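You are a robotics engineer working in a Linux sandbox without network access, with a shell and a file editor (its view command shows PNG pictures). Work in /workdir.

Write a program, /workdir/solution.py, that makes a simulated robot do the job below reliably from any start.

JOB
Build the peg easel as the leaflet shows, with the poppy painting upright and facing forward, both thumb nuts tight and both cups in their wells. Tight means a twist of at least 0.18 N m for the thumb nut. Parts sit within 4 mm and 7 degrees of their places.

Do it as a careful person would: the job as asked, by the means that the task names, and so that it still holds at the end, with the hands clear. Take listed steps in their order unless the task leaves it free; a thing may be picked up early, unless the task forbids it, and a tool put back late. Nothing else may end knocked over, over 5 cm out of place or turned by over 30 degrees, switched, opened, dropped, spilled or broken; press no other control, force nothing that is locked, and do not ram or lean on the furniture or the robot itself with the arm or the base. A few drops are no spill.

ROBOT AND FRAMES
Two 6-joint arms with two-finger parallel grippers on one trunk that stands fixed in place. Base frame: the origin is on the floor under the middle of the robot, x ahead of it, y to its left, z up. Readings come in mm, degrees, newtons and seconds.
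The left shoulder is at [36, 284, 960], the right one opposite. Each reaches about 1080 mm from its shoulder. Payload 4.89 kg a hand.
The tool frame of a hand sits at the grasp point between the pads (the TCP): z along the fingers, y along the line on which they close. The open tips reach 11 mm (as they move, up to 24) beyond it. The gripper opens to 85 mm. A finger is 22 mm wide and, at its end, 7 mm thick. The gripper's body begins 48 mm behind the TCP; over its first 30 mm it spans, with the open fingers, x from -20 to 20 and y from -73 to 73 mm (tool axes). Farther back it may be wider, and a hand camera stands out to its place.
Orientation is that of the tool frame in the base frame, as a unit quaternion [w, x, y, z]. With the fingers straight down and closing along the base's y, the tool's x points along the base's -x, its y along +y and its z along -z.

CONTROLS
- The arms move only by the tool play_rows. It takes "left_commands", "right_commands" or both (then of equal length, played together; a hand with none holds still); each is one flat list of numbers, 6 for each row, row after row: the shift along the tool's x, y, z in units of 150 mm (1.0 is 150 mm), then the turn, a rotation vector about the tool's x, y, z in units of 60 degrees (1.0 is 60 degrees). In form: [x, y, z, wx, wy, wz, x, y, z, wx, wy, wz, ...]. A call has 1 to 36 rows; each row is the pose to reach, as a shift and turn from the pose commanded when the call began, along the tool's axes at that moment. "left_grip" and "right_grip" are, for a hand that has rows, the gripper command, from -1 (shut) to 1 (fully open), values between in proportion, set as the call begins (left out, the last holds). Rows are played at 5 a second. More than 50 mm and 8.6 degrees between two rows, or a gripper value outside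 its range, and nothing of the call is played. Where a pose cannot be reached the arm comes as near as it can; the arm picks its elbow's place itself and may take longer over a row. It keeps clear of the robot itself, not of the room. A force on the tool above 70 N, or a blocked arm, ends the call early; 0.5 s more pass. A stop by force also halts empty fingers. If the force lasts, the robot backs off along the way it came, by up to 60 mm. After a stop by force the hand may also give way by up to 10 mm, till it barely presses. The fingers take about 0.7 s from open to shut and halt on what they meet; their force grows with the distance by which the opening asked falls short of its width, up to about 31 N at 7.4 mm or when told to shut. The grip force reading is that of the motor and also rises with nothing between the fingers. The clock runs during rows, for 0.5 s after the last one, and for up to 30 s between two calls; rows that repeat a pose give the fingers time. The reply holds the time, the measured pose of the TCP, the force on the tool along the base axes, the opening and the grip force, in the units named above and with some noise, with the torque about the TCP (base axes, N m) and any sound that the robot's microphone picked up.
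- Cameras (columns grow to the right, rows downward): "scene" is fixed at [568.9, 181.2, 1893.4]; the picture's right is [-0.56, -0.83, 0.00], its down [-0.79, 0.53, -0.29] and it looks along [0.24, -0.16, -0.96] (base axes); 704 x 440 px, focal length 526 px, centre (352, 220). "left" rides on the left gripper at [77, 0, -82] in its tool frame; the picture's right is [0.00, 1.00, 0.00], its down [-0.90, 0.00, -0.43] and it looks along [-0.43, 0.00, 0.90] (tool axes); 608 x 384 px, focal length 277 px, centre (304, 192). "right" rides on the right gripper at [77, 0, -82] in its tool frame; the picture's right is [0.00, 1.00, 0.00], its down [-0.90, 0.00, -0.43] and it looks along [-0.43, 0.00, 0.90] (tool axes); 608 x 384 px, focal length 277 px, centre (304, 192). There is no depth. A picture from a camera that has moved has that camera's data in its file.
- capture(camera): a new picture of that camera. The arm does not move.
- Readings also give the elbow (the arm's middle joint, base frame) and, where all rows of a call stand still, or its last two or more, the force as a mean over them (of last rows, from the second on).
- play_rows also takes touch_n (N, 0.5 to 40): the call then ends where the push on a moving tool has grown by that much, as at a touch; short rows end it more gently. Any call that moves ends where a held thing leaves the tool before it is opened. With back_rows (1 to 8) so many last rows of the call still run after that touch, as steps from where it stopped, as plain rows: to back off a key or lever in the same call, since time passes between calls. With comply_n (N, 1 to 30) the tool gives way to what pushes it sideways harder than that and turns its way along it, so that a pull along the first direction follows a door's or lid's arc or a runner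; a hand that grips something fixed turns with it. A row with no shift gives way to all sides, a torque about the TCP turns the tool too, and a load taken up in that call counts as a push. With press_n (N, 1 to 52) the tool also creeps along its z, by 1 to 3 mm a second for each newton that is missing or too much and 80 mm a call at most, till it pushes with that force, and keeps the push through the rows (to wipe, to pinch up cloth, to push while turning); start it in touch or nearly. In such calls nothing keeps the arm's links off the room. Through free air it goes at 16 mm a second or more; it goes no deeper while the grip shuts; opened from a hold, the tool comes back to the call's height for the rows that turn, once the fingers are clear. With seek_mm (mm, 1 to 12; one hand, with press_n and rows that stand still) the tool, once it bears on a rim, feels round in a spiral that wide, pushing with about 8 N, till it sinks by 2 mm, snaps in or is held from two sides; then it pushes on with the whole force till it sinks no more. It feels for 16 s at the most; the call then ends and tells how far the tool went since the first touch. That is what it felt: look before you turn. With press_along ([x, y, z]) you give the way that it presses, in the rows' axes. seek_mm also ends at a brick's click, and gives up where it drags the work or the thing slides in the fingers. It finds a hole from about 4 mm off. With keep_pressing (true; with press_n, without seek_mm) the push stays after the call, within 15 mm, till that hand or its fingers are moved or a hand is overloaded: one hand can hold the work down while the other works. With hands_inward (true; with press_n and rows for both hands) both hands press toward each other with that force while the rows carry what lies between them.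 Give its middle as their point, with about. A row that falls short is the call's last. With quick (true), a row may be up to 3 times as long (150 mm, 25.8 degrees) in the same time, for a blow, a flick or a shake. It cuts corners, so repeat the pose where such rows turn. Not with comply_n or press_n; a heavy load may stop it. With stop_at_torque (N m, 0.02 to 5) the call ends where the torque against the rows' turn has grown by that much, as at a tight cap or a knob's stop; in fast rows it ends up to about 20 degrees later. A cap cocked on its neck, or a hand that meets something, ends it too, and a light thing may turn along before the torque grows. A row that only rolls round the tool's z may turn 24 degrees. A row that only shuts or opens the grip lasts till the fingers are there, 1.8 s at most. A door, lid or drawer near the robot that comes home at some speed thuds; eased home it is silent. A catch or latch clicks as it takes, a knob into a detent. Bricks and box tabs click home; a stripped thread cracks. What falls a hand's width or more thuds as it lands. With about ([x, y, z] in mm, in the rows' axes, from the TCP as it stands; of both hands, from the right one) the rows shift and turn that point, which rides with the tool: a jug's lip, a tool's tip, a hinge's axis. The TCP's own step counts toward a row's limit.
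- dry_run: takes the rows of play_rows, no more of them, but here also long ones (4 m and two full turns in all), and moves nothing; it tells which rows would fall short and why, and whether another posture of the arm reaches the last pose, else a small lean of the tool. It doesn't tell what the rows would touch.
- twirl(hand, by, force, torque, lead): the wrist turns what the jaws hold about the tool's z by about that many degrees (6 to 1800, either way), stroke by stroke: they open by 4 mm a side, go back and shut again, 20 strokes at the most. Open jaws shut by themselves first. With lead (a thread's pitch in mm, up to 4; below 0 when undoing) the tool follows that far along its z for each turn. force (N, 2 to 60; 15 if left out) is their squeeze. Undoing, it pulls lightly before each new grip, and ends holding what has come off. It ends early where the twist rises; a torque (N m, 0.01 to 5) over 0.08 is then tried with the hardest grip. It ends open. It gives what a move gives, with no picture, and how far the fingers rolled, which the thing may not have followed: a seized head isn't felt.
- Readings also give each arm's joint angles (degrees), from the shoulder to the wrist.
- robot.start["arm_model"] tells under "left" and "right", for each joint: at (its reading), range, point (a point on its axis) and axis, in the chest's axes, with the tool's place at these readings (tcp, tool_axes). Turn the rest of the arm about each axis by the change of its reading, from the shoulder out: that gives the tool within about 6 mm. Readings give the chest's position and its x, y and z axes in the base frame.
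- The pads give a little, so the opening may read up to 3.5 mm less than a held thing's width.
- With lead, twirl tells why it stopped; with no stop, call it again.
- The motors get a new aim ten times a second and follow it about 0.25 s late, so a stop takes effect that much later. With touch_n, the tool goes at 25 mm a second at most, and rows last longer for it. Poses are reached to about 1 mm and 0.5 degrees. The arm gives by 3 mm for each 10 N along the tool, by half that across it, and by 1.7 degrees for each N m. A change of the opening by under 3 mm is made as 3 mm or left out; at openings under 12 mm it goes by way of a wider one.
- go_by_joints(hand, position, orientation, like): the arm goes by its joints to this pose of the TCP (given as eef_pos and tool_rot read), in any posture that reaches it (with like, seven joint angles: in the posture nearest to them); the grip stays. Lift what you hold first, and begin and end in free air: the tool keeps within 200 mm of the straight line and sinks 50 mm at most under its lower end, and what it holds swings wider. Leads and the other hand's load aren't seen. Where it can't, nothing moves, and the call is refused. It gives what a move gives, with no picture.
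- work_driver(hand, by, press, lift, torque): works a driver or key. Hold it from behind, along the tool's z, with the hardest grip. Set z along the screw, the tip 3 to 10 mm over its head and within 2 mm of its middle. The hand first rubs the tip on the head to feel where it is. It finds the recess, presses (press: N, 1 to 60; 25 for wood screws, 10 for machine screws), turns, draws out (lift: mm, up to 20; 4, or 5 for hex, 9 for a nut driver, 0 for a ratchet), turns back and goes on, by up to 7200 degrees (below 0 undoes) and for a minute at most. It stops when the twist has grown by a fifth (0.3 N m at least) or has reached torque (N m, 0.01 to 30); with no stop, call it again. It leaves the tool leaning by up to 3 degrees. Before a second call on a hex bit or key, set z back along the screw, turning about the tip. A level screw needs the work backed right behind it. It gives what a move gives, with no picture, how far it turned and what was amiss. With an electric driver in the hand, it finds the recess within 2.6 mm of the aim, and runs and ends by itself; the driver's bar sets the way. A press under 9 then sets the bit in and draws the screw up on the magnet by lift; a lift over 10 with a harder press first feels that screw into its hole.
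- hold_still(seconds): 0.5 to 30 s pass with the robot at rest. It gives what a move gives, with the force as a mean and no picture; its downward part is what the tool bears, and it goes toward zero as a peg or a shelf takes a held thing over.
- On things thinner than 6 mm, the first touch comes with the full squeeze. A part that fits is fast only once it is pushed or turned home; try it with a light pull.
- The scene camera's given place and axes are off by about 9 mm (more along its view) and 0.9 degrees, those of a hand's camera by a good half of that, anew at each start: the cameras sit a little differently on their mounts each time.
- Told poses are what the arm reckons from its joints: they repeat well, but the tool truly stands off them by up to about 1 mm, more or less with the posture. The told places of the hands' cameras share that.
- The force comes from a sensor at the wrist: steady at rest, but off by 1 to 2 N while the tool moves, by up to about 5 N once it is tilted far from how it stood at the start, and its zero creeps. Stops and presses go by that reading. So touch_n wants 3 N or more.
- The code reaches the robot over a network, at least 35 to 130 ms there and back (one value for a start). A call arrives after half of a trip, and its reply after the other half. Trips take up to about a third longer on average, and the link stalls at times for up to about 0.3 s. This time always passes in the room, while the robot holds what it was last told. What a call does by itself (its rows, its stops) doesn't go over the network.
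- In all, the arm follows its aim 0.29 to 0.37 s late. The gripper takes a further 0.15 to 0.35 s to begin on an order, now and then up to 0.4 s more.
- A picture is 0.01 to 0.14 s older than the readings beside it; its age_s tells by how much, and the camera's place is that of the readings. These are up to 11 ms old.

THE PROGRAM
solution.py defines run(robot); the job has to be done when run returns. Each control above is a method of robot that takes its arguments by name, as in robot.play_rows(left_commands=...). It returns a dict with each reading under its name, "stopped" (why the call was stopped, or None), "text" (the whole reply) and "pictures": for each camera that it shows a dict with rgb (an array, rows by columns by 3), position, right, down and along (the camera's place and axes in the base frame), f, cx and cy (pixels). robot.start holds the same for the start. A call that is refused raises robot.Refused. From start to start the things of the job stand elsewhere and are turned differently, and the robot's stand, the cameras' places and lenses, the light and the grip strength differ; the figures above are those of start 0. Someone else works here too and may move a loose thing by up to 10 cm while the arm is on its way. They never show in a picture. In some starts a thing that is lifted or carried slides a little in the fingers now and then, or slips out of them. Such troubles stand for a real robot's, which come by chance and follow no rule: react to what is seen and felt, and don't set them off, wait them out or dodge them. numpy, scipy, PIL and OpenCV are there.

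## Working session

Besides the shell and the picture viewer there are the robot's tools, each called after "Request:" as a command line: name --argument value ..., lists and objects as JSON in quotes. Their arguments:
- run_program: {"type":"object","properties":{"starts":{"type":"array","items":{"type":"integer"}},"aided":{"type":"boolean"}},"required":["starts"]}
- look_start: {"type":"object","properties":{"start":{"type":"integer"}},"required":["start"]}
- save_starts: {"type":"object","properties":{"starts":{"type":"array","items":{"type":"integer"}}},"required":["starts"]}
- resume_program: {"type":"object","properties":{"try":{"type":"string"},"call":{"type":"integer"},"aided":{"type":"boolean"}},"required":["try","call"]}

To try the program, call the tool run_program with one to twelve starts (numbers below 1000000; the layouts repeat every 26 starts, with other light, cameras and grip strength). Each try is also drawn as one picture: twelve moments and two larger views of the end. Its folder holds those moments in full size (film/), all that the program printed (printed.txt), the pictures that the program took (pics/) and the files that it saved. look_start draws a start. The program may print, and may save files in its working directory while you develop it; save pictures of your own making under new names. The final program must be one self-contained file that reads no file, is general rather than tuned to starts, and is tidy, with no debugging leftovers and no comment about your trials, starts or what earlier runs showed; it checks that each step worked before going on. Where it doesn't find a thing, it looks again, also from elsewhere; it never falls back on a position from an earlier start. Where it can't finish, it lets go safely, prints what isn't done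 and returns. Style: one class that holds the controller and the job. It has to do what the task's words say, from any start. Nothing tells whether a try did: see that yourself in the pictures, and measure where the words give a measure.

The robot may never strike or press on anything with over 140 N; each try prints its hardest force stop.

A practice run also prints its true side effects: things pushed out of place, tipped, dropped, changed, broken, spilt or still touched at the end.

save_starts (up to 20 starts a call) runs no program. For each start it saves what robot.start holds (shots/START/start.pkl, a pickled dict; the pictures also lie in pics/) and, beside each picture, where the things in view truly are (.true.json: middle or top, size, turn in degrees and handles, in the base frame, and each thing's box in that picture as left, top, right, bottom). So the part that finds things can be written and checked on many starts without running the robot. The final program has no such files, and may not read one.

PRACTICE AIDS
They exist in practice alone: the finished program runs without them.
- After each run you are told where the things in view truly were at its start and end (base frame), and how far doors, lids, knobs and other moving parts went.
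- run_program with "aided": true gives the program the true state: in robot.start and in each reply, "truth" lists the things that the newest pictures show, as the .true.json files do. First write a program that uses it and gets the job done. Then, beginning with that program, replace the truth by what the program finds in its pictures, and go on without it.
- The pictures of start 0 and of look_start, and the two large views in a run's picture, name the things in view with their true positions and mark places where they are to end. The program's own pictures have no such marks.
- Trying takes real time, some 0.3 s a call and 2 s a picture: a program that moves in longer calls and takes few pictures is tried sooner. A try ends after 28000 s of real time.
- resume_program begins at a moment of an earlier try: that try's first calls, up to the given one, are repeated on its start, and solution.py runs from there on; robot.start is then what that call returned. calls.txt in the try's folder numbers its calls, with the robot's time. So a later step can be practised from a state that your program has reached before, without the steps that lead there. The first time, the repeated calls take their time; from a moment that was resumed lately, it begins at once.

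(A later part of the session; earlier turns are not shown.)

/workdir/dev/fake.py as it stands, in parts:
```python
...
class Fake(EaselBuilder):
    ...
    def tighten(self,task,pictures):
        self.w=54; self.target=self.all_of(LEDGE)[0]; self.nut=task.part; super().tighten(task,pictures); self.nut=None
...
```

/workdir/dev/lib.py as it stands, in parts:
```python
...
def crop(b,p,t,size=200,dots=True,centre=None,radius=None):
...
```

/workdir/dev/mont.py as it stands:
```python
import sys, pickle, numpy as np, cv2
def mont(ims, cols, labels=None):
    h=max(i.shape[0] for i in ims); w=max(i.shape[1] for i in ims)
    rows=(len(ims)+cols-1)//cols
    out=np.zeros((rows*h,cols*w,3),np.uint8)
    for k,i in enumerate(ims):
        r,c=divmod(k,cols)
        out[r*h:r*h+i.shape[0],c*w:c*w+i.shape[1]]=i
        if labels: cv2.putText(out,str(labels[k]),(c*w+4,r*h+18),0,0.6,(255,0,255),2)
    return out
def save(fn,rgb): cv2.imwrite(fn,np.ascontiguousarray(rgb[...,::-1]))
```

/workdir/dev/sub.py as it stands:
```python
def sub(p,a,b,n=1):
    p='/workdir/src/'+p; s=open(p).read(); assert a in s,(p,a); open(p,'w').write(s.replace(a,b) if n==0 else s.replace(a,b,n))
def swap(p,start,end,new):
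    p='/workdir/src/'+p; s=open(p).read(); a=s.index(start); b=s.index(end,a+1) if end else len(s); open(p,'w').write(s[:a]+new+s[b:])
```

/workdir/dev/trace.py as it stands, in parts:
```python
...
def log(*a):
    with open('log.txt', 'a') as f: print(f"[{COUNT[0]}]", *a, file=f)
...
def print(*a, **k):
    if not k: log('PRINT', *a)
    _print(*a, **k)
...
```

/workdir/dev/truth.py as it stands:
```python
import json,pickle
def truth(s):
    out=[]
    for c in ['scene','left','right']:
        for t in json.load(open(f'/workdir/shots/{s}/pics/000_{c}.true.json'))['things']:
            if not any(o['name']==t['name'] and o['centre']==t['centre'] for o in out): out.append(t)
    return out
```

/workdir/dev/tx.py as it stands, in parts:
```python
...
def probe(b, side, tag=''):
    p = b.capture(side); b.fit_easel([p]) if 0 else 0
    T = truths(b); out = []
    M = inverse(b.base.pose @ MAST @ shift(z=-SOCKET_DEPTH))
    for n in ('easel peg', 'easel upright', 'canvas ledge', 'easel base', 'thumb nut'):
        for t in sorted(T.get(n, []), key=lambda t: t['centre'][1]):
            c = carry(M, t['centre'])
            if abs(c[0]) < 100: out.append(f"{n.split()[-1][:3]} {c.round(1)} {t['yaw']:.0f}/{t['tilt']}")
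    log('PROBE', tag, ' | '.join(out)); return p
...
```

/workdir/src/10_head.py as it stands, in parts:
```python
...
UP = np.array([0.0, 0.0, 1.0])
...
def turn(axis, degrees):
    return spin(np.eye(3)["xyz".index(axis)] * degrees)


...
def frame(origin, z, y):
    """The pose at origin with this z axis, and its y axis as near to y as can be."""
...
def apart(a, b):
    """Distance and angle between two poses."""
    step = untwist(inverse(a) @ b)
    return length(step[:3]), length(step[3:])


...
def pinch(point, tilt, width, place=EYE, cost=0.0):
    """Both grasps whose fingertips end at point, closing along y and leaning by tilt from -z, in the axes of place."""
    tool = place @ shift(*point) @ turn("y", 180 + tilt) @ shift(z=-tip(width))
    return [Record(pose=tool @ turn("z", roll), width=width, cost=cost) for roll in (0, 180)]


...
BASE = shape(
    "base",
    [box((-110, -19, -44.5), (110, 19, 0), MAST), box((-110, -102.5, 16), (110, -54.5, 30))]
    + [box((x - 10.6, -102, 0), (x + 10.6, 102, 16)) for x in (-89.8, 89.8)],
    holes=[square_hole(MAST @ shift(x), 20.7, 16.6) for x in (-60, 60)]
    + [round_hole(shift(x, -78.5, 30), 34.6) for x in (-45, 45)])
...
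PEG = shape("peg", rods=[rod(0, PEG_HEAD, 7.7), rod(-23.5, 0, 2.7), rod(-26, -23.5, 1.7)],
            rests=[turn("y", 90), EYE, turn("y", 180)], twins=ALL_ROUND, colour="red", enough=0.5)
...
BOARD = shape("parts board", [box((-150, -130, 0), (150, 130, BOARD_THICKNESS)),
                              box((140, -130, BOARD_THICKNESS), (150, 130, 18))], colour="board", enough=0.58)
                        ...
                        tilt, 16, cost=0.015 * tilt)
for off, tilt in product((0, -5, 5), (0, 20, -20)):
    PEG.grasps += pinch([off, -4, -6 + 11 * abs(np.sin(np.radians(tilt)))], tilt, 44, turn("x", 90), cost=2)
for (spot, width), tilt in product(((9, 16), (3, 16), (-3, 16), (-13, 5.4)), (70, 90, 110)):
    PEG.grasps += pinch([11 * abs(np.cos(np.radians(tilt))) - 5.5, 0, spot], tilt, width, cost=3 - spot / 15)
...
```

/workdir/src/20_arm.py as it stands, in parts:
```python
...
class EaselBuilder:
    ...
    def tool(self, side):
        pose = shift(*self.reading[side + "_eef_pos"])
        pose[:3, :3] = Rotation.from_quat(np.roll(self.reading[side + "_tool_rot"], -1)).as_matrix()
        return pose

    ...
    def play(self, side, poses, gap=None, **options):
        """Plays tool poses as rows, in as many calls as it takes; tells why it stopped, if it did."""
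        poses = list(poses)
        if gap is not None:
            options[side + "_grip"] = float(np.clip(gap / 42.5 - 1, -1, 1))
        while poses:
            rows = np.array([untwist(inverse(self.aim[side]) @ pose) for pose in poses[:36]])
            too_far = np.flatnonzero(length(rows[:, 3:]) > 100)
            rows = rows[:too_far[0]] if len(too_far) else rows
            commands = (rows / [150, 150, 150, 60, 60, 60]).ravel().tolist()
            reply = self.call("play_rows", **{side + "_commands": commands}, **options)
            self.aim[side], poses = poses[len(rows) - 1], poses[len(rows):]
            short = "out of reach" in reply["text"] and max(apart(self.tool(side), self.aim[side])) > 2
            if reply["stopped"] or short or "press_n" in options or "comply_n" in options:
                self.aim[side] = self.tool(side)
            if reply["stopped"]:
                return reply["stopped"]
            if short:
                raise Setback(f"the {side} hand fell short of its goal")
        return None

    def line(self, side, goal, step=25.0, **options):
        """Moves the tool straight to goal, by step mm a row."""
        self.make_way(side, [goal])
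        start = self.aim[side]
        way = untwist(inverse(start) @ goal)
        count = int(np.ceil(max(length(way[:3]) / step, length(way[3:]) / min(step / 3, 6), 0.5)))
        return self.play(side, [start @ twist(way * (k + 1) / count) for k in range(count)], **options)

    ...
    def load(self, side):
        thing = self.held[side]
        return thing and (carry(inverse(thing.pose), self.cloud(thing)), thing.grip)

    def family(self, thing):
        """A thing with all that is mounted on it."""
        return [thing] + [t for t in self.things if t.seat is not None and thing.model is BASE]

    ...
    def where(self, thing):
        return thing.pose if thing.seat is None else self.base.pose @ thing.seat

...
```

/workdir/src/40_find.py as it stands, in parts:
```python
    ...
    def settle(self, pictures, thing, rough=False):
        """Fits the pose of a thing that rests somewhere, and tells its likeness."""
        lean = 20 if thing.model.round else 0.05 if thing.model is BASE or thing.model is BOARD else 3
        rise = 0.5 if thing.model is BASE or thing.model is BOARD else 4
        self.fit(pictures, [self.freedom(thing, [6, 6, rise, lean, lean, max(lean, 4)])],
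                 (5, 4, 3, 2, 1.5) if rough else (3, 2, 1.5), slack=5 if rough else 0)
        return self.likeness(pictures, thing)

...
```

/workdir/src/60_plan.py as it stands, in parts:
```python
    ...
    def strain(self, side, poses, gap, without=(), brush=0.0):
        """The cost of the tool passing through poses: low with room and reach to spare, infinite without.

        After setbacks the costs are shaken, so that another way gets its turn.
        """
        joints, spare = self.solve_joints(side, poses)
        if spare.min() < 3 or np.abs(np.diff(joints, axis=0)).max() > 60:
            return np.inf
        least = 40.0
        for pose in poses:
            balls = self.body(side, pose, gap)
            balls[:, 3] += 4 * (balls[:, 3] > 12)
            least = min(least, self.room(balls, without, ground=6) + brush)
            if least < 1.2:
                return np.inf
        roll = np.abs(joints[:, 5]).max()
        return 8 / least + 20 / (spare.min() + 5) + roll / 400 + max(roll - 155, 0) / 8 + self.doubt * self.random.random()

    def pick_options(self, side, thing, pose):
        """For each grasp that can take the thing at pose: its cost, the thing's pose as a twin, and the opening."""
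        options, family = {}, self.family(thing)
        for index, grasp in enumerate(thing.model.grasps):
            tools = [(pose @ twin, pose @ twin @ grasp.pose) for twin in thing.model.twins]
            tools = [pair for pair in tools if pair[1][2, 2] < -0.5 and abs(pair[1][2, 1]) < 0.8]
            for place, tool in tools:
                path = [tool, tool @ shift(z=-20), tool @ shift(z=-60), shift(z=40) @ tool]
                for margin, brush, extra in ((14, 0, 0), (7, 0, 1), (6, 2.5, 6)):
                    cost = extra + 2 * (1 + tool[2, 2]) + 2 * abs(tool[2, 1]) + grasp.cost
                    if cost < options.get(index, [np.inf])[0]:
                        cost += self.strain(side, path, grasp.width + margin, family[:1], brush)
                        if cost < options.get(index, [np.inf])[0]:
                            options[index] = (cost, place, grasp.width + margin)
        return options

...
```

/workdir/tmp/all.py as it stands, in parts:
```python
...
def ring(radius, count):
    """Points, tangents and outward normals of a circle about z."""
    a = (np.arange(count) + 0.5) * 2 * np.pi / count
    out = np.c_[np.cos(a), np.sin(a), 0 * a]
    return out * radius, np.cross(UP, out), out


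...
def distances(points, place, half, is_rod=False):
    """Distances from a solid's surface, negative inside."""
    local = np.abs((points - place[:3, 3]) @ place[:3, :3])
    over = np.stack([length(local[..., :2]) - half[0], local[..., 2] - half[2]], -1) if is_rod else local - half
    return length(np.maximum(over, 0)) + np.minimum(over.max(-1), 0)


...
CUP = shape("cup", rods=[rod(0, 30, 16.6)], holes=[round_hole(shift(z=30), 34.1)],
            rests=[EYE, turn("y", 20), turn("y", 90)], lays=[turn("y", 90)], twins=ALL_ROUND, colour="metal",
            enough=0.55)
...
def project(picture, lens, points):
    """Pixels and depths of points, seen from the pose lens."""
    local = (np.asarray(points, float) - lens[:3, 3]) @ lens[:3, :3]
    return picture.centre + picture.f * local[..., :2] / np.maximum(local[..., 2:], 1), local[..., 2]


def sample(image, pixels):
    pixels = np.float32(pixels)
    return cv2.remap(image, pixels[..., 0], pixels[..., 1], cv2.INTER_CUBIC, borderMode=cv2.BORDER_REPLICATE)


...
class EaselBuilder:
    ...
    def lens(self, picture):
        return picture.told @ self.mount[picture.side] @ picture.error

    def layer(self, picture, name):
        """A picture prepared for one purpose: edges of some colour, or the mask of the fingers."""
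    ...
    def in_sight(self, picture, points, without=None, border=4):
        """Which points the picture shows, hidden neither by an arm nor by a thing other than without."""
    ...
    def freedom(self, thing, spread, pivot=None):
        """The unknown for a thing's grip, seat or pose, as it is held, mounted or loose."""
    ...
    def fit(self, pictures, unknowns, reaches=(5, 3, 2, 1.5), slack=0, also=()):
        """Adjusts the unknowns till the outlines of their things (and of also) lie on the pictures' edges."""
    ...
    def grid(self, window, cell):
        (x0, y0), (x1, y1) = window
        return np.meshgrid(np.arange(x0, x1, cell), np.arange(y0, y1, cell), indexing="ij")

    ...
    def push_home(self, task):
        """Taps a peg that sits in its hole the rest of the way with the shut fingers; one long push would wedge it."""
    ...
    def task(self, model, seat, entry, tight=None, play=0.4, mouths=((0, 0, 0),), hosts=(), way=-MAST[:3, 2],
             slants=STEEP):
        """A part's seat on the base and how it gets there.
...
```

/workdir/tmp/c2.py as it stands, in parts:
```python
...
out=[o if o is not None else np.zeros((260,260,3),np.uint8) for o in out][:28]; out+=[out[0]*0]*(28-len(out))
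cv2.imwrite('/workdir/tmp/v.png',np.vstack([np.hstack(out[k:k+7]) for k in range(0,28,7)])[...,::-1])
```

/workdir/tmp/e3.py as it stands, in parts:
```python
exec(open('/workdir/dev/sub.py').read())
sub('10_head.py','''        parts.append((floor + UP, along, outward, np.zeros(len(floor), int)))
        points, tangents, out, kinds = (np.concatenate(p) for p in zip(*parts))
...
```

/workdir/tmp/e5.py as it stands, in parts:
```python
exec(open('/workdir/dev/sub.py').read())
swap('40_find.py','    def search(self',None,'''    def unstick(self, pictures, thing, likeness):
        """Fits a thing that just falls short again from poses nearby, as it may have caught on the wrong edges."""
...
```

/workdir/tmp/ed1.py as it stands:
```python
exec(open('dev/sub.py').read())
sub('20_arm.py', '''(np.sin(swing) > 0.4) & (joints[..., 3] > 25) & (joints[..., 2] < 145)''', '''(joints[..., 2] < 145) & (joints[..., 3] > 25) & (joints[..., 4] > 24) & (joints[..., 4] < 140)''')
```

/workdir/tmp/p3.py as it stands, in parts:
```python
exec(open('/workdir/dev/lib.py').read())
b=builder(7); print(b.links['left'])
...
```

```bash
cd /workdir; cat > tmp/e.py <<'E'
exec(open('/workdir/dev/sub.py').read())
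sub('40_find.py','''        rise = 0.5 if thing.model is BASE or thing.model is BOARD else 4
        self.fit(pictures, [self.freedom(thing, [6, 6, rise, lean, lean, max(lean, 4)])],
                 (5, 4, 3, 2, 1.5) if rough else (3, 2, 1.5), slack=5 if rough else 0)
''','''        rise, before = 0.5 if thing.model is BASE or thing.model is BOARD else 4, self.where(thing)
        self.fit(pictures, [self.freedom(thing, [6, 6, rise, lean, lean, max(lean, 4)])],
                 (5, 4, 3, 2, 1.5) if rough else (3, 2, 1.5), slack=5 if rough else 0)
        if thing.model.round and thing.seat is None:
            thing.pose = frame(thing.pose[:3, 3], thing.pose[:3, 2], before[:3, 1])
''')
sub('60_plan.py','''        options, family = {}, self.family(thing)
''','''        options, family = {}, self.family(thing)
        if thing.model.round and abs(pose[2, 2]) < 0.99:
            pose = frame(pose[:3, 3], pose[:3, 2], np.cross(UP, pose[:3, 2]))
''')
sub('60_plan.py','''            balls[:, 3] += 4 * (balls[:, 3] > 12)
''','''            balls[:, 3] += 4 * (balls[:, 3] > 12) + 6 * (balls[:, 3] > 44)
''')
sub('10_head.py','''for off, tilt in product((0, -5, 5), (0, 20, -20)):
    PEG.grasps += pinch([off, -4, -6 + 11 * abs(np.sin(np.radians(tilt)))], tilt, 44, turn("x", 90), cost=2)
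''','''for off, depth in product((0, -5, 5), (6, 4)):
    PEG.grasps += pinch([off, -4, -depth], 0, 44, turn("x", 90), cost=5 - depth / 2)
''')
sub('20_arm.py','''            short = "out of reach" in reply["text"] and max(apart(self.tool(side), self.aim[side])) > 2
''','''            short = "out of reach" in reply["text"] and max(apart(self.tool(side), self.aim[side])) > 2
            if "leant on" in reply["text"] and not self.backing:
                self.back_off(side, start)
''')
E
grep -n "leant\|leans\|bump\|struck" -r runs/*/log.txt | cut -c1-100 | head -3; tail -3 tmp/fake_[0-9].txt | cut -c1-200
```

```text
runs/028_start15/log.txt:69:[282]     r  {'touch_n': 6} pos [864.2 270.1 801.7] F [ 3.4  1.9 -1.3] T
runs/028_start15/log.txt:70:[283]     r  {'right_grip': -1.0} pos [864.2 270.1 802.2] F [ 3.3  1.7 -
runs/029_start15/log.txt:1:[0] {'stopped': None, 'text': "t: 579.6\nleft_eef_pos: [498.7, 470.0, 104tail: option used in invalid context -- 3
```

```bash
cd /workdir; python3 - <<'E'
s=open('tmp/e.py').read()
s=s[:s.index("sub('20_arm.py'")]+'''
sub('20_arm.py',\'\'\'            if reply["stopped"] or short or "press_n" in options or "comply_n" in options:
                self.aim[side] = self.tool(side)
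            if reply["stopped"]:
                return reply["stopped"]
\'\'\',\'\'\'            stopped = "the arm leant on something" if "leant on" in reply["text"] else reply["stopped"]
            if stopped or short or "press_n" in options or "comply_n" in options:
                self.aim[side] = self.tool(side)
            if stopped:
                return stopped
\'\'\')
sub('70_hand.py',\'\'\'        if self.line(side, tool, step=5, touch_n=6) and apart(self.tool(side), tool)[0] > 2.5:
\'\'\',\'\'\'        self.line(side, tool, step=5, touch_n=6)
        if apart(self.tool(side), tool)[0] > 3:
\'\'\')
'''
exec(s)
E
for f in tmp/fake_[0-9].txt; do echo $f; tail -n 3 $f | cut -c1-200; done
cat > tmp/a.py <<'E'
exec(open('/workdir/dev/lib.py').read())
rows=[]
for f in sorted(glob.glob('runs/028_start*/c*_drop.pkl'),key=lambda f:(int(f.split('start')[1].split('/')[0]),f)):
    b,(thing,wide,close,t,k)=load(f)
    print(f[5:], thing.model.name, t and (t['centre'],t['yaw'],t['tilt']), len(wide),len(close))
    if thing.model is CUP and t:
        r=[crop(b,p,thing,150,False,np.array(t['centre'],float),38) for p in close+wide]
        r=[x if x is not None else np.zeros((150,150,3),np.uint8) for x in r]+[np.zeros((150,150,3),np.uint8)]*6
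        o=np.hstack(r[:6]); cv2.putText(o,f[14:24]+f" {t['tilt']}",(2,12),0,.45,(255,0,255)); rows.append(o)
n=(len(rows)+1)//2
rows+= [rows[0]*0]*(2*n-len(rows))
cv2.imwrite('tmp/v.png',np.hstack([np.vstack(rows[:n]),np.vstack(rows[n:])])[...,::-1])
E
OMP_NUM_THREADS=1 python3 tmp/a.py
```

```text
tmp/fake_0.txt
     !RECOVER 
     !RECOVER 
     !RECOVER
tmp/fake_1.txt
     !RECOVER 
     !RECOVER 
     !RECOVER
tmp/fake_2.txt
     !RECOVER 
     !RECOVER 
     !RECOVER
tmp/fake_3.txt
     !RECOVER 
     !RECOVER 
     !RECOVER
tmp/fake_4.txt
     !RECOVER 
     !RECOVER 
     !RECOVER
tmp/fake_5.txt
     !RECOVER 
     !RECOVER 
     !RECOVER
tmp/fake_6.txt
     !RECOVER 
     !RECOVER 
     !RECOVER
tmp/fake_7.txt
     !RECOVER 
     !RECOVER 
     !RECOVER
tmp/fake_8.txt
     !RECOVER 
     !RECOVER 
     !RECOVER
tmp/fake_9.txt
     !RECOVER 
     !RECOVER 
     !RECOVER
028_start9/c0094_drop.pkl cup ([740.0, -182.0, 757.0], -98.0, 87) 3 3
028_start9/c0135_drop.pkl cup ([784.0, 126.0, 767.0], -112.0, 50) 3 3
028_start9/c0178_drop.pkl upright ([832.0, 86.0, 758.0], -92.0, 88) 3 3
028_start9/c0212_drop.pkl rail ([643.0, -11.0, 762.0], -119.0, 87) 3 3
028_start9/c0315_drop.pkl nut ([781.0, 127.0, 768.0], -87.0, 152) 3 3
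028_start9/c0348_drop.pkl nut ([818.0, 286.0, 753.0], -99.0, 180) 3 3
028_start9/c0381_drop.pkl peg ([955.0, 552.0, 748.0], -101.0, 90) 3 3
028_start9/c0432_drop.pkl holder ([651.0, -73.0, 777.0], 84.0, 90) 3 3
028_start9/c0464_drop.pkl painting ([787.0, -333.0, 811.0], 153.0, 0) 3 3
028_start10/c0093_drop.pkl cup ([860.0, -582.0, 757.0], 73.0, 87) 3 3
028_start10/c0129_drop.pkl cup ([786.0, 178.0, 767.0], -39.0, 35) 3 3
028_start10/c0208_drop.pkl peg ([800.0, 260.0, 754.0], 28.0, 90) 3 3
028_start10/c0243_drop.pkl holder ([857.0, -133.0, 770.0], 11.0, 35) 3 3
028_start10/c0274_drop.pkl nut ([766.0, 334.0, 753.0], 166.0, 0) 3 3
028_start10/c0304_drop.pkl ledge ([860.0, -189.0, 771.0], 5.0, 28) 3 3
028_start10/c0340_drop.pkl peg ([859.0, 211.0, 770.0], 163.0, 91) 3 3
028_start10/c0386_drop.pkl upright ([921.0, 105.0, 753.0], 72.0, 92) 3 3
028_start10/c0427_drop.pkl nut ([896.0, 19.0, 747.0], -168.0, 180) 3 3
028_start10/c0463_drop.pkl painting ([764.0, -248.0, 771.0], 138.0, 106) 3 3
028_start11/c0088_drop.pkl cup ([728.0, -432.0, 761.0], -159.0, 0) 3 3
028_start11/c0123_drop.pkl cup ([904.0, 505.0, 755.0], -85.0, 180) 3 3
028_start11/c0155_drop.pkl ledge ([784.0, -159.0, 772.0], 12.0, 30) 3 3
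028_start11/c0187_drop.pkl holder ([743.0, -77.0, 802.0], 62.0, 26) 3 3
028_start11/c0352_drop.pkl upright ([964.0, 2.0, 748.0], 51.0, 90) 3 3
028_start11/c0385_drop.pkl nut ([730.0, 283.0, 759.0], 112.0, 90) 3 3
028_start11/c0422_drop.pkl peg ([845.0, 129.0, 754.0], 98.0, 90) 3 3
028_start11/c0472_drop.pkl rail ([633.0, 19.0, 757.0], -115.0, 173) 3 3
028_start11/c0516_drop.pkl painting ([800.0, -312.0, 811.0], 165.0, 0) 3 3
028_start12/c0096_drop.pkl cup ([867.0, -1.0, 759.0], -95.0, 72) 3 3
028_start12/c0134_drop.pkl cup ([786.0, -602.0, 755.0], 142.0, 180) 3 3
028_start12/c0167_drop.pkl ledge ([858.0, -149.0, 779.0], 77.0, 20) 3 3
028_start12/c0204_drop.pkl nut ([858.0, 180.0, 753.0], 138.0, 180) 3 3
028_start12/c0243_drop.pkl nut ([910.0, 27.0, 756.0], -7.0, 42) 3 3
028_start12/c0347_drop.pkl peg ([906.0, 138.0, 768.0], -168.0, 180) 3 3
028_start12/c0378_drop.pkl rail ([960.0, 164.0, 754.0], 3.0, 0) 3 3
028_start12/c0413_drop.pkl holder ([952.0, -285.0, 773.0], 90.0, 90) 3 3
028_start12/c0447_drop.pkl peg ([826.0, 64.0, 754.0], 86.0, 90) 3 3
028_start13/c0090_drop.pkl cup ([793.0, 609.0, 757.0], -10.0, 87) 3 3
028_start13/c0136_drop.pkl cup ([850.0, -159.0, 763.0], 90.0, 87) 3 3
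028_start13/c0175_drop.pkl peg ([740.0, 380.0, 754.0], -30.0, 90) 3 3
028_start13/c0223_drop.pkl rail ([808.0, 257.0, 770.0], -21.0, 0) 3 3
028_start13/c0331_drop.pkl nut ([765.0, 145.0, 747.0], 52.0, 0) 3 3
028_start13/c0365_drop.pkl nut ([822.0, 346.0, 753.0], 125.0, 0) 3 3
028_start13/c0433_drop.pkl painting ([650.0, -125.0, 754.0], 142.0, 94) 3 3
028_start14/c0087_drop.pkl cup ([832.0, 474.0, 757.0], 23.0, 87) 3 3
028_start14/c0126_drop.pkl cup ([757.0, -384.0, 761.0], -123.0, 0) 3 3
028_start14/c0170_drop.pkl upright ([939.0, 94.0, 760.0], 90.0, 96) 3 3
028_start14/c0277_drop.pkl nut ([864.0, 145.0, 753.0], 122.0, 0) 3 3
028_start14/c0337_drop.pkl ledge ([824.0, -111.0, 784.0], 43.0, 0) 3 3
028_start14/c0458_drop.pkl painting ([867.0, -282.0, 754.0], -179.0, 90) 3 3
028_start15/c0091_drop.pkl cup ([773.0, -91.0, 768.0], 91.0, 49) 3 3
028_start15/c0124_drop.pkl cup ([707.0, -360.0, 761.0], -109.0, 0) 3 3
028_start15/c0160_drop.pkl rail ([782.0, -1.0, 752.0], -10.0, 9) 3 3
028_start15/c0190_drop.pkl ledge ([763.0, -155.0, 803.0], 14.0, 16) 3 3
028_start15/c0264_drop.pkl upright ([980.0, -159.0, 748.0], -166.0, 90) 3 3
028_start16/c0118_drop.pkl cup ([920.0, 75.0, 768.0], 49.0, 122) 3 3
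028_start16/c0156_drop.pkl cup ([873.0, -377.0, 761.0], -45.0, 0) 3 3
028_start16/c0187_drop.pkl ledge ([895.0, -200.0, 790.0], 27.0, 16) 3 3
028_start16/c0220_drop.pkl peg ([875.0, 271.0, 754.0], -45.0, 90) 3 3
028_start16/c0259_drop.pkl peg ([895.0, 127.0, 754.0], -71.0, 90) 3 3
028_start16/c0370_drop.pkl holder ([930.0, -265.0, 757.0], 34.0, 0) 3 3
028_start16/c0471_drop.pkl nut ([815.0, 228.0, 753.0], -53.0, 0) 3 3
028_start16/c0578_drop.pkl painting ([983.0, -282.0, 789.0], 111.0, 104) 3 3
028_start17/c0088_drop.pkl cup ([712.0, 212.0, 761.0], -94.0, 0) 3 3
028_start17/c0127_drop.pkl cup ([802.0, -406.0, 763.0], 9.0, 87) 3 3
028_start17/c0174_drop.pkl nut ([728.0, 63.0, 758.0], 36.0, 114) 3 3
028_start17/c0208_drop.pkl rail ([680.0, -14.0, 763.0], -90.0, 91) 3 3
028_start17/c0244_drop.pkl nut ([862.0, 329.0, 753.0], -53.0, 0) 3 3
028_start17/c0275_drop.pkl upright ([885.0, 25.0, 755.0], 66.0, 92) 3 3
028_start17/c0391_drop.pkl peg ([731.0, 110.0, 754.0], -23.0, 90) 3 3
028_start17/c0507_drop.pkl painting ([821.0, -350.0, 834.0], 150.0, 0) 3 3
028_start18/c0123_drop.pkl cup ([924.0, 250.0, 763.0], 23.0, 87) 3 3
028_start18/c0156_drop.pkl upright ([912.0, 49.0, 754.0], -90.0, 90) 3 3
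028_start18/c0191_drop.pkl peg ([791.0, 181.0, 754.0], -68.0, 90) 3 3
028_start18/c0397_drop.pkl holder ([947.0, -365.0, 757.0], 9.0, 0) 3 3
028_start18/c0516_drop.pkl nut ([911.0, 71.0, 759.0], 151.0, 90) 3 3
028_start20/c0143_drop.pkl cup ([766.0, 361.0, 763.0], -96.0, 87) 3 3
028_start20/c0181_drop.pkl cup ([705.0, -328.0, 761.0], -123.0, 0) 3 3
028_start20/c0449_drop.pkl nut ([766.0, 101.0, 747.0], -76.0, 180) 3 3
028_start20/c0556_drop.pkl painting ([828.0, -249.0, 811.0], 155.0, 0) 3 3
```

View /workdir/tmp/v.png

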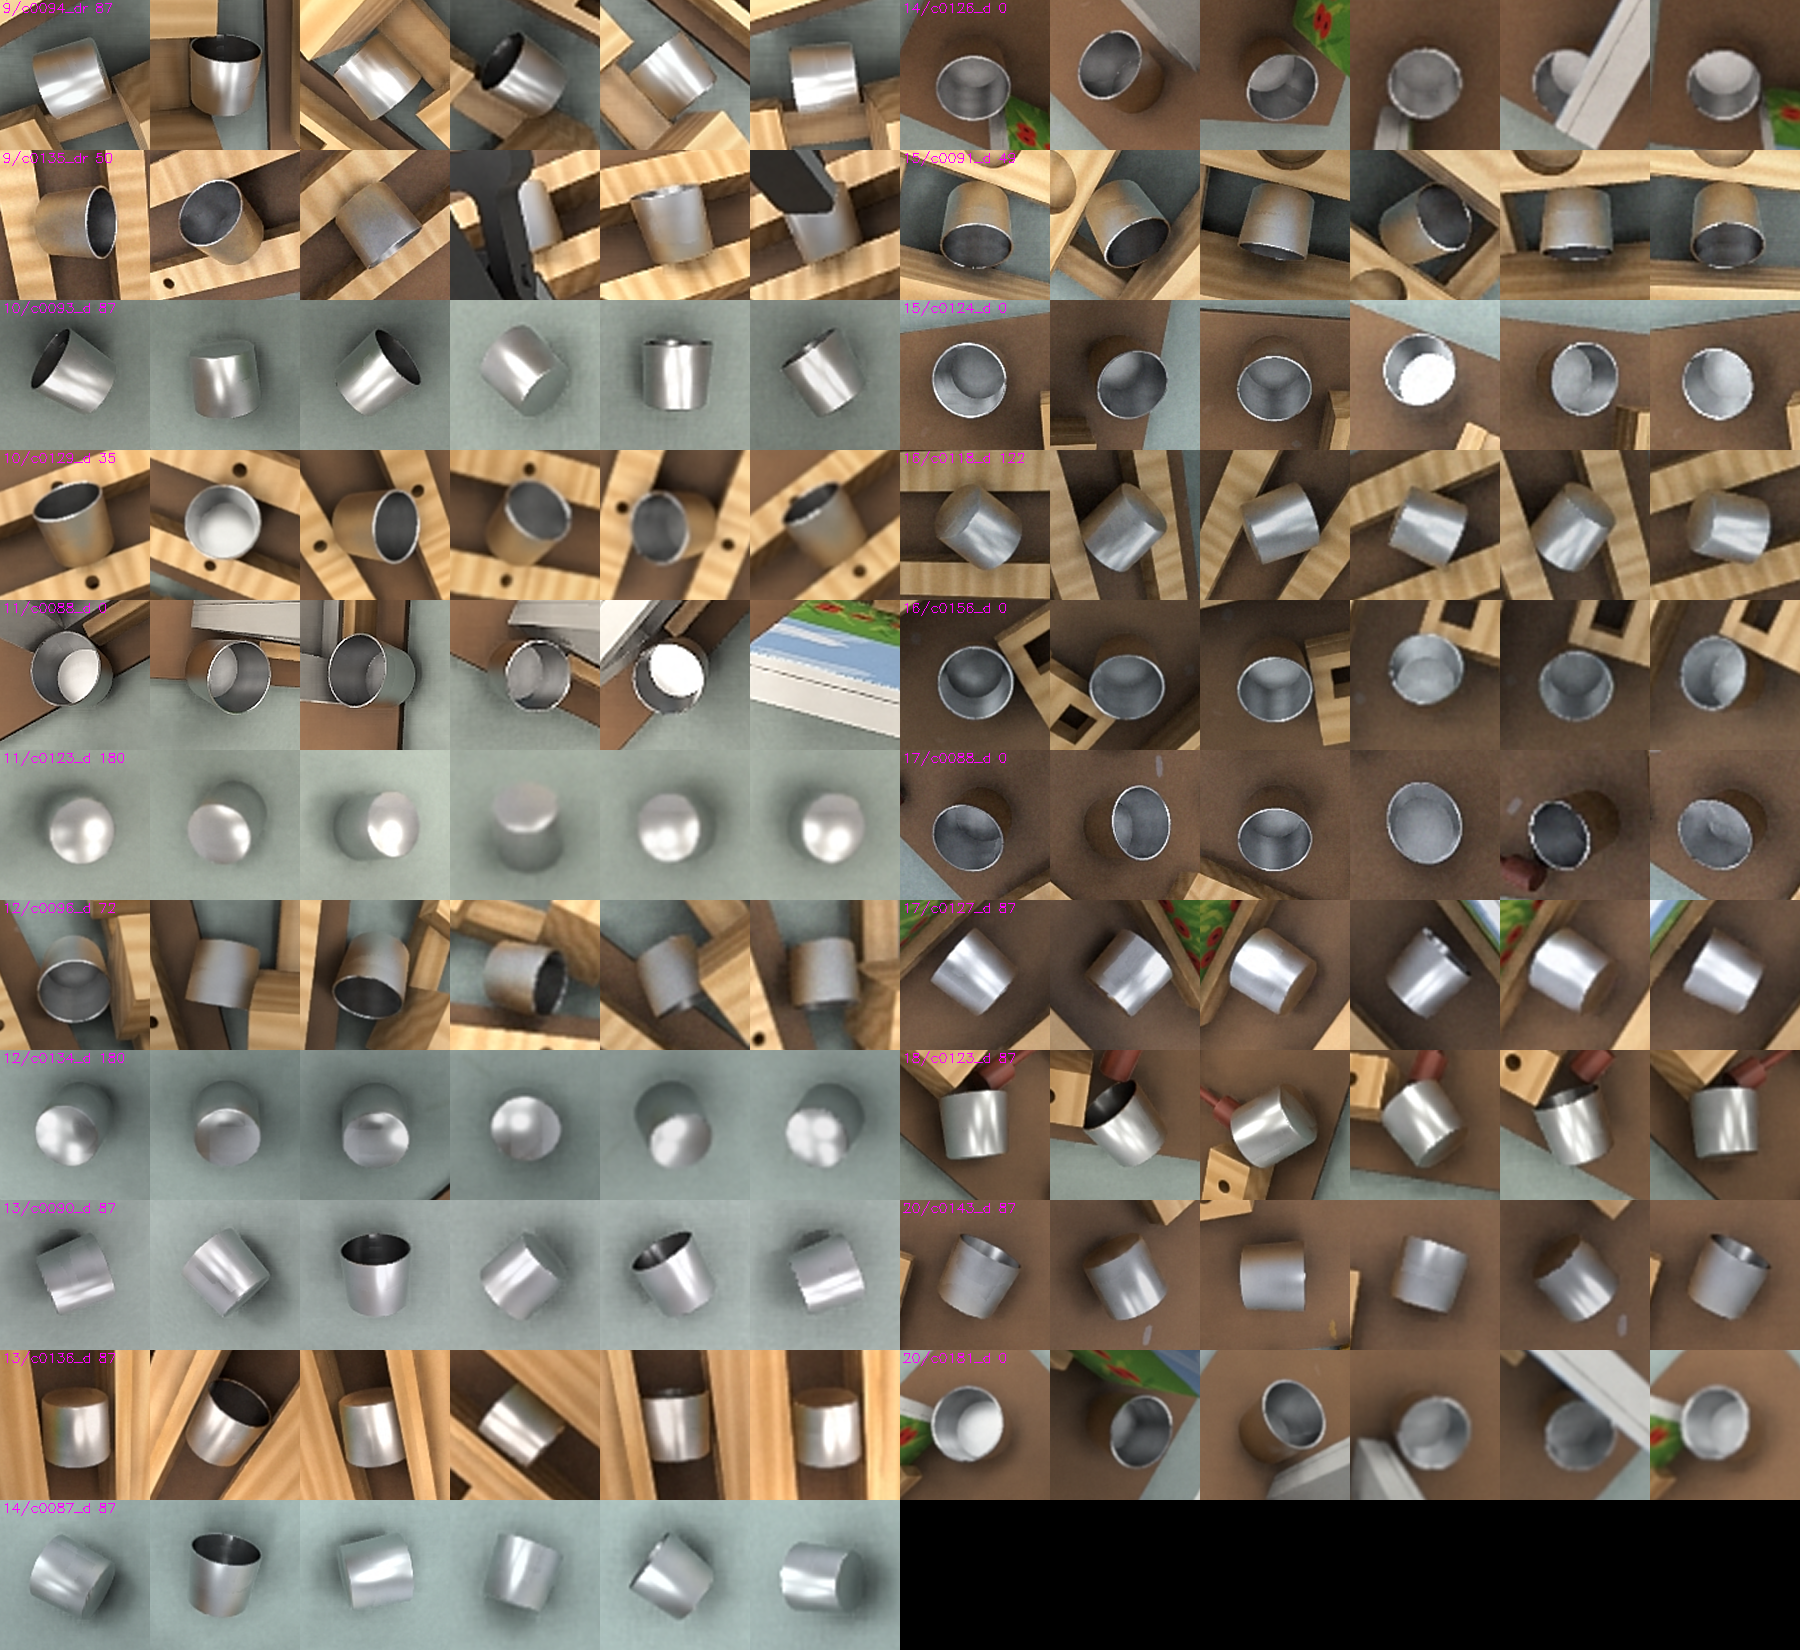

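```bash
cd /workdir; pkill -f "seq 0 25"; pkill -f fake.py; sleep 1; pgrep -af fake.py; head -30 tmp/fake_0.txt | cut -c1-200; tail -c +4900 dev/fake.py
```

```text
start 0
  [6 1s] grasp right base 2.7 open 62 z [ 0.  0. -1.]  2
  [24 2s] base at [778.   -39.51] -90 near 660
  [29 3s] grasp left upright 2.0 open 34 z [ 0.    0.95 -0.31]  2
  [63 5s] done upright calls 39 pics 13 rows 235 held 51 off 0 [['0.8@186'], ['0.8@191', '1.0@191'], ['0.0@199']]
  [69 7s] grasp left upright 2.0 open 34 z [ 0.    0.95 -0.31]  2
  [108 15s] done upright calls 45 pics 13 rows 264 held 50 off 0 [['0.8@298'], ['0.6@306', '1.0@306'], ['0.0@315']]
  [115 24s] grasp left peg 3.1 open 30 z [ 0.  0. -1.]  3
  [151 27s] done peg calls 43 pics 16 rows 238 held 72 off 0 [['0.9@188'], ['1.0@239', '1.0@191'], ['0.2@241']]
  [161 35s] grasp left peg 7.5 open 30 z [-0.98  0.   -0.17]  3
Setback: something stands between the fingers.
  [203 39s] !RECOVER
Setback: something stands between the fingers.
  [219 40s] !RECOVER
Setback: something stands between the fingers.
  [235 42s] !RECOVER
Setback: something stands between the fingers.
  [251 44s] !RECOVER
Setback: something stands between the fingers.
  [267 46s] !RECOVER
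Setback: something stands between the fingers.
  [283 48s] !RECOVER
Setback: something stands between the fingers.
  [299 49s] !RECOVER
Setback: something stands between the fingers.
Cannot go on: too many setbacks.
Not done: peg, ledge, painting, holder, rail, nut, nut, cup, cup
  calls 318 pics 91 rows 2080 51s 
     !RECOVER 
     !RECOVER 
@LENS,error=EYE,tools=dict(self.aim),other=self.body(o,self.aim[o],self.gap(o)))
    def fit(self,*a,**k): pass
    def likeness(self,*a): return .9
    def agreement(self,*a,**k): return .9,100
    def fit_seat(self,*a): return .9
    def fit_grip(self,*a): return .9
    def grasp(self,t,plan,pics):
        self.w=plan.grasp.width; self.target=t
        self.note('grasp',plan.side,t.model.name,round(plan.cost,1),'open',plan.opening,'z',plan.grasp.pose[:3,2],'DETOUR'*hasattr(plan,'place'),len(pics)); super().grasp(t,plan,pics)
    def tighten(self,task,pictures):
        self.w=54; self.target=self.all_of(LEDGE)[0]; self.nut=task.part; super().tighten(task,pictures); self.nut=None
    def choose_hands(self,task):
        p=super().choose_hands(task); self.note('hands',p.side,'end',p.end,'cost',round(p.cost,1),'z',p.grasp.pose[:3,2],'x',p.grasp.pose[:3,0]); return p
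    def advance(self,side,task,height,force,step=3):
        super().advance(side,task,max(height,self.stop_short(task,self.held[side].grip,self.held[side].width)),force,step)
    def watch(self,side,task,earlier=()):
        r=super().watch(side,task,earlier)
        if not r: self.note('?no watch',task.model.name)
        return r
    def observe(self,side,earlier=(),afresh=True):
        P=super().observe(side,earlier,afresh); task=self.now
        m=np.vstack([carry(self.held[side].pose,ring(15,8)[0]+q-d*UP) for q in task.mouths for d in task.depths])
        if self.views is not None and afresh: self.views.append([render(self,p) for p in P[:2]])
        self.seen.append([f"{self.in_sight(p,m).mean():.1f}@{length(p.told[:3,3]-m.mean(0)):.0f}" for p in P if p.side!=side]); return P
    def install(self,task):
        self.now=task; self.seen=[]; self.snap(); n,p,r=self.n,self.pics,self.rows; self.off=self.hi=0; super().install(task)
        self.note('done',task.model.name,'calls',self.n-n,'pics',self.pics-p,'rows',self.rows-r,'held',self.hi,'off',self.off,self.seen[:3])
    def snap(self):
        k=sum(t.done for t in self.tasks)
        with open(f'/workdir/tmp/f{self.s}_{k}.pkl','wb') as f: Pk(f).dump({k:v for k,v in vars(self).items() if k not in('robot','views')})
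    def route(self,side,goal,*a,**k):
        t=time.time(); r=super().route(side,goal,*a,**k)
        if time.time()-t>2.5: self.note('?slow route',side,r is not None,f'{time.time()-t:.0f}s',self.aim[side][:3,3].round(),goal[:3,3].round(),goal[:3,2],sys._getframe(1).f_code.co_name,[round(self.free_room(side,p,self.other_arm(side))) for p in (self.aim[side],goal)])
        return r
    def recover(self,*a,**k): self.note('!RECOVER'); super().recover(*a,**k)
    def move_base(self,*a): super().move_base(*a); self.note('base at',self.base.pose[:2,3],round(yaw_of(self.base.pose)),'near',self.table.near)
def render(b,p,scale=1):
    o=np.full((384,608,3),255,np.uint8); o[b.layer(p,'fingers')>0]=90
    u,d=project(p,p.told,p.other[:,:3])
    for (x,y),z,r in zip(u,d,p.other[:,3]):
        if z>r+5 and abs(x)<3000 and abs(y)<3000: cv2.circle(o,(int(x),int(y)),int(r*p.f/z),(170,170,220),1)
    for t in b.things:
        pose=b.pose_in(p,t); P=carry(pose,outline(t.model,carry(inverse(pose),p.told[:3,3]),p.f)[0]); P=P[b.in_sight(p,P,t)]
        for x,y in project(p,p.told,P)[0]: cv2.circle(o,(int(x),int(y)),1,(255,0,0) if any(t is h for h in b.held.values()) else (0,0,0),-1)
    return o
if __name__=='__main__':
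    S=[int(a) for a in sys.argv[1:]]
    for s in S:
        b=Fake(s); b.verbose=len(S)==1; print('start',s); b.run()
        print('  calls',b.n,'pics',b.pics,'rows',b.rows,f'{time.time()-b.t0:.0f}s',*['\n     '+n for n in b.notes if n[0] in '!?' or 'DETOUR' in n][:12],flush=True)
```

```bash
cd /workdir; ps aux | grep -E "fake|bash" | grep -v grep | cut -c1-150; python3 - <<'E'
s=open('dev/fake.py').read()
s=s.replace("    def tighten(self,task,pictures):","    def push_home(self,task): self.w=0; self.target=task.part; super().push_home(task)\n    def tighten(self,task,pictures):",1)
open('dev/fake.py','w').write(s)
E
cat > dev/fake1.sh <<'E'
#!/bin/bash
cd /workdir; export OMP_NUM_THREADS=1 OPENBLAS_NUM_THREADS=1
for s in "$@"; do python3 dev/fake.py $s > tmp/fake_$s.txt 2>&1; done
E
cat > dev/fakeshow.sh <<'E'
#!/bin/bash
cd /workdir
for s in "$@"; do awk '/^  calls/{f=1} f||/^(start|Setback|Cannot|Not done|Traceback|[A-Za-z]*Error)/' tmp/fake_$s.txt | grep -vE "set_down|dab$" | cut -c1-190; done
E
chmod +x dev/*.sh
```

```text
agent      444  0.0  0.1   6000  5032 ?        Ss   10:40   0:00 bash /dev/fd/3
agent     8622  0.0  0.0   6000  3256 ?        S    19:31   0:00 bash /dev/fd/3
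agent     8623  0.0  0.0   5740  2768 ?        S    19:31   0:00 bash /dev/fd/3
```

```bash
cd /workdir; nohup dev/fake1.sh $(seq 0 25) >/dev/null 2>&1 &
cd /workdir; cat > tmp/a.py <<'E'
exec(open('/workdir/dev/lib.py').read())
ch=lambda c: np.array([100*np.log((c[0]*c[2])**.5/c[1]),100*np.log(c[0]/c[2]),c.mean()]).round(0)
for f in sorted(glob.glob('runs/028_start*/c0[01]*_drop.pkl'),key=lambda f:(int(f.split('start')[1].split('/')[0]),f)):
    b,(thing,wide,close,t,k)=load(f)
    if thing.model is not CUP or t['tilt']<60: continue
    for p in close[:1]+wide[:1]:
        I=b.layer(p,'colours'); fin=I[cv2.erode(b.layer(p,'fingers'),np.ones((15,15),np.uint8))>0]
        u=project(p,b.lens(p),np.array(t['centre'])+[0,0,13]+ring(5,12)[0])[0]; cup=sample(I,u[None])[0]
        g=np.dstack([*b.grid(((b.table.near+10,-600),(b.table.far,600)),8),]).reshape(-1,2); g=np.c_[g,np.full(len(g),740)]
        far=np.min([distances(g,b.where(q)@pl,h,r) for q in b.things for pl,h,r in q.model.solids],0)>20; g=g[far]; g=g[b.in_sight(p,g)]
        tab=sample(I,project(p,b.lens(p),g)[0][None])[0] if len(g) else np.ones((1,3))
        print(f[14:24],p.side[0],'fingers',ch(fin.mean(0)),'table',ch(np.median(tab,0)),'cup',ch(np.median(cup,0)))
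E
OMP_NUM_THREADS=1 python3 tmp/a.py
```

```text
9/c0094_dr r fingers [-2. 10. 81.] table [ -6.  -4. 181.] cup [ -0.  -0. 243.]
9/c0094_dr r fingers [-2.  5. 53.] table [ -6.  -4. 151.] cup [  0.   2. 183.]
10/c0093_d r fingers [-3.  8. 54.] table [ -6.  -0. 151.] cup [ -1.   3. 215.]
10/c0093_d r fingers [-2. 10. 78.] table [ -6.  -0. 168.] cup [ -0.   3. 223.]
11/c0123_d l fingers [-3. 15. 68.] table [ -6.   2. 165.] cup [ -1.   4. 177.]
11/c0123_d l fingers [-1. 10. 86.] table [ -6.   2. 165.] cup [ -0.   5. 162.]
12/c0096_d r fingers [-2. 12. 70.] table [ -6.  -6. 169.] cup [ -2.  11. 126.]
12/c0096_d l fingers [-2. 12. 91.] table [ -6.  -5. 188.] cup [  0.   1. 174.]
12/c0134_d r fingers [-2.  3. 50.] table [ -6.  -5. 173.] cup [ -1.  -1. 202.]
12/c0134_d r fingers [-1. -0. 81.] table [ -6.  -6. 147.] cup [ -0.  -2. 146.]
13/c0090_d l fingers [ 0.  4. 69.] table [ -4.  -3. 169.] cup [  1.  -1. 189.]
13/c0090_d l fingers [-1.  5. 75.] table [ -4.  -3. 171.] cup [  1.  -1. 198.]
13/c0136_d r fingers [-2. 16. 76.] table [ -5.   5. 187.] cup [  1.   7. 223.]
13/c0136_d r fingers [-0. 18. 67.] table [ -5.   6. 155.] cup [ -0.   7. 236.]
14/c0087_d l fingers [-1.  5. 73.] table [ -6.  -9. 167.] cup [ -0.  -7. 167.]
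14/c0087_d l fingers [-2.  7. 82.] table [ -7.  -9. 174.] cup [ -1.  -6. 169.]
16/c0118_d l fingers [-3.  2. 51.] table [ -6. -10. 129.] cup [ -1.  -6. 153.]
16/c0118_d l fingers [-2. -1. 69.] table [ -6. -10. 139.] cup [ -1.  -5. 175.]
17/c0127_d r fingers [-1.  4. 68.] table [ -4. -11. 170.] cup [  1.  -9. 173.]
17/c0127_d r fingers [ 0.  4. 65.] table [ -4. -11. 153.] cup [  1.  -5. 227.]
18/c0123_d l fingers [-4.  5. 59.] table [ -7.  -1. 149.] cup [ -1.   2. 208.]
18/c0123_d l fingers [-4.  3. 73.] table [ -7.  -1. 160.] cup [ -1.   2. 205.]
20/c0143_d l fingers [-1.  5. 68.] table [ -5.  -8. 155.] cup [  1.  -5. 160.]
20/c0143_d l fingers [-1. -1. 78.] table [ -5.  -8. 161.] cup [  2.  -7. 152.]
```

```bash
cd /workdir; cat > tmp/a.py <<'E'
exec(open('/workdir/dev/lib.py').read())
def grey(p):
    I=cv2.GaussianBlur(np.float32(p.rgb),(0,0),1.2); r,g,b=cv2.split(np.log(I+8))
    pink,warm=(r+b)/2-g,r-b
    tab=min(np.percentile(pink[(warm<.15)&(g>4.6)],25),-.04)
    return np.clip((pink-tab-.022)*60,0,1)*np.clip((.24-warm)*12,0,1)
rows=[]
for f in sorted(glob.glob('runs/028_start*/c0[01]*_drop.pkl'),key=lambda f:(int(f.split('start')[1].split('/')[0]),f)):
    b,(thing,wide,close,t,k)=load(f)
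    if thing.model is not CUP or t['tilt']<20: continue
    r=[]
    for p in close[:2]+wide[:1]:
        q=Record(**{**vars(p),'rgb':np.uint8(np.dstack([grey(p)*255]*3))})
        r+=[crop(b,x,thing,150,False,np.array(t['centre'],float),60) for x in (p,q)]
    r=[x if x is not None else np.zeros((150,150,3),np.uint8) for x in r]
    rows.append(np.hstack(r))
n=(len(rows)+1)//2
rows+= [rows[0]*0]*(2*n-len(rows))
cv2.imwrite('tmp/v.png',np.hstack([np.vstack(rows[:n]),np.vstack(rows[n:])])[...,::-1])
E
OMP_NUM_THREADS=1 python3 tmp/a.py
```

```text
(no output)
```

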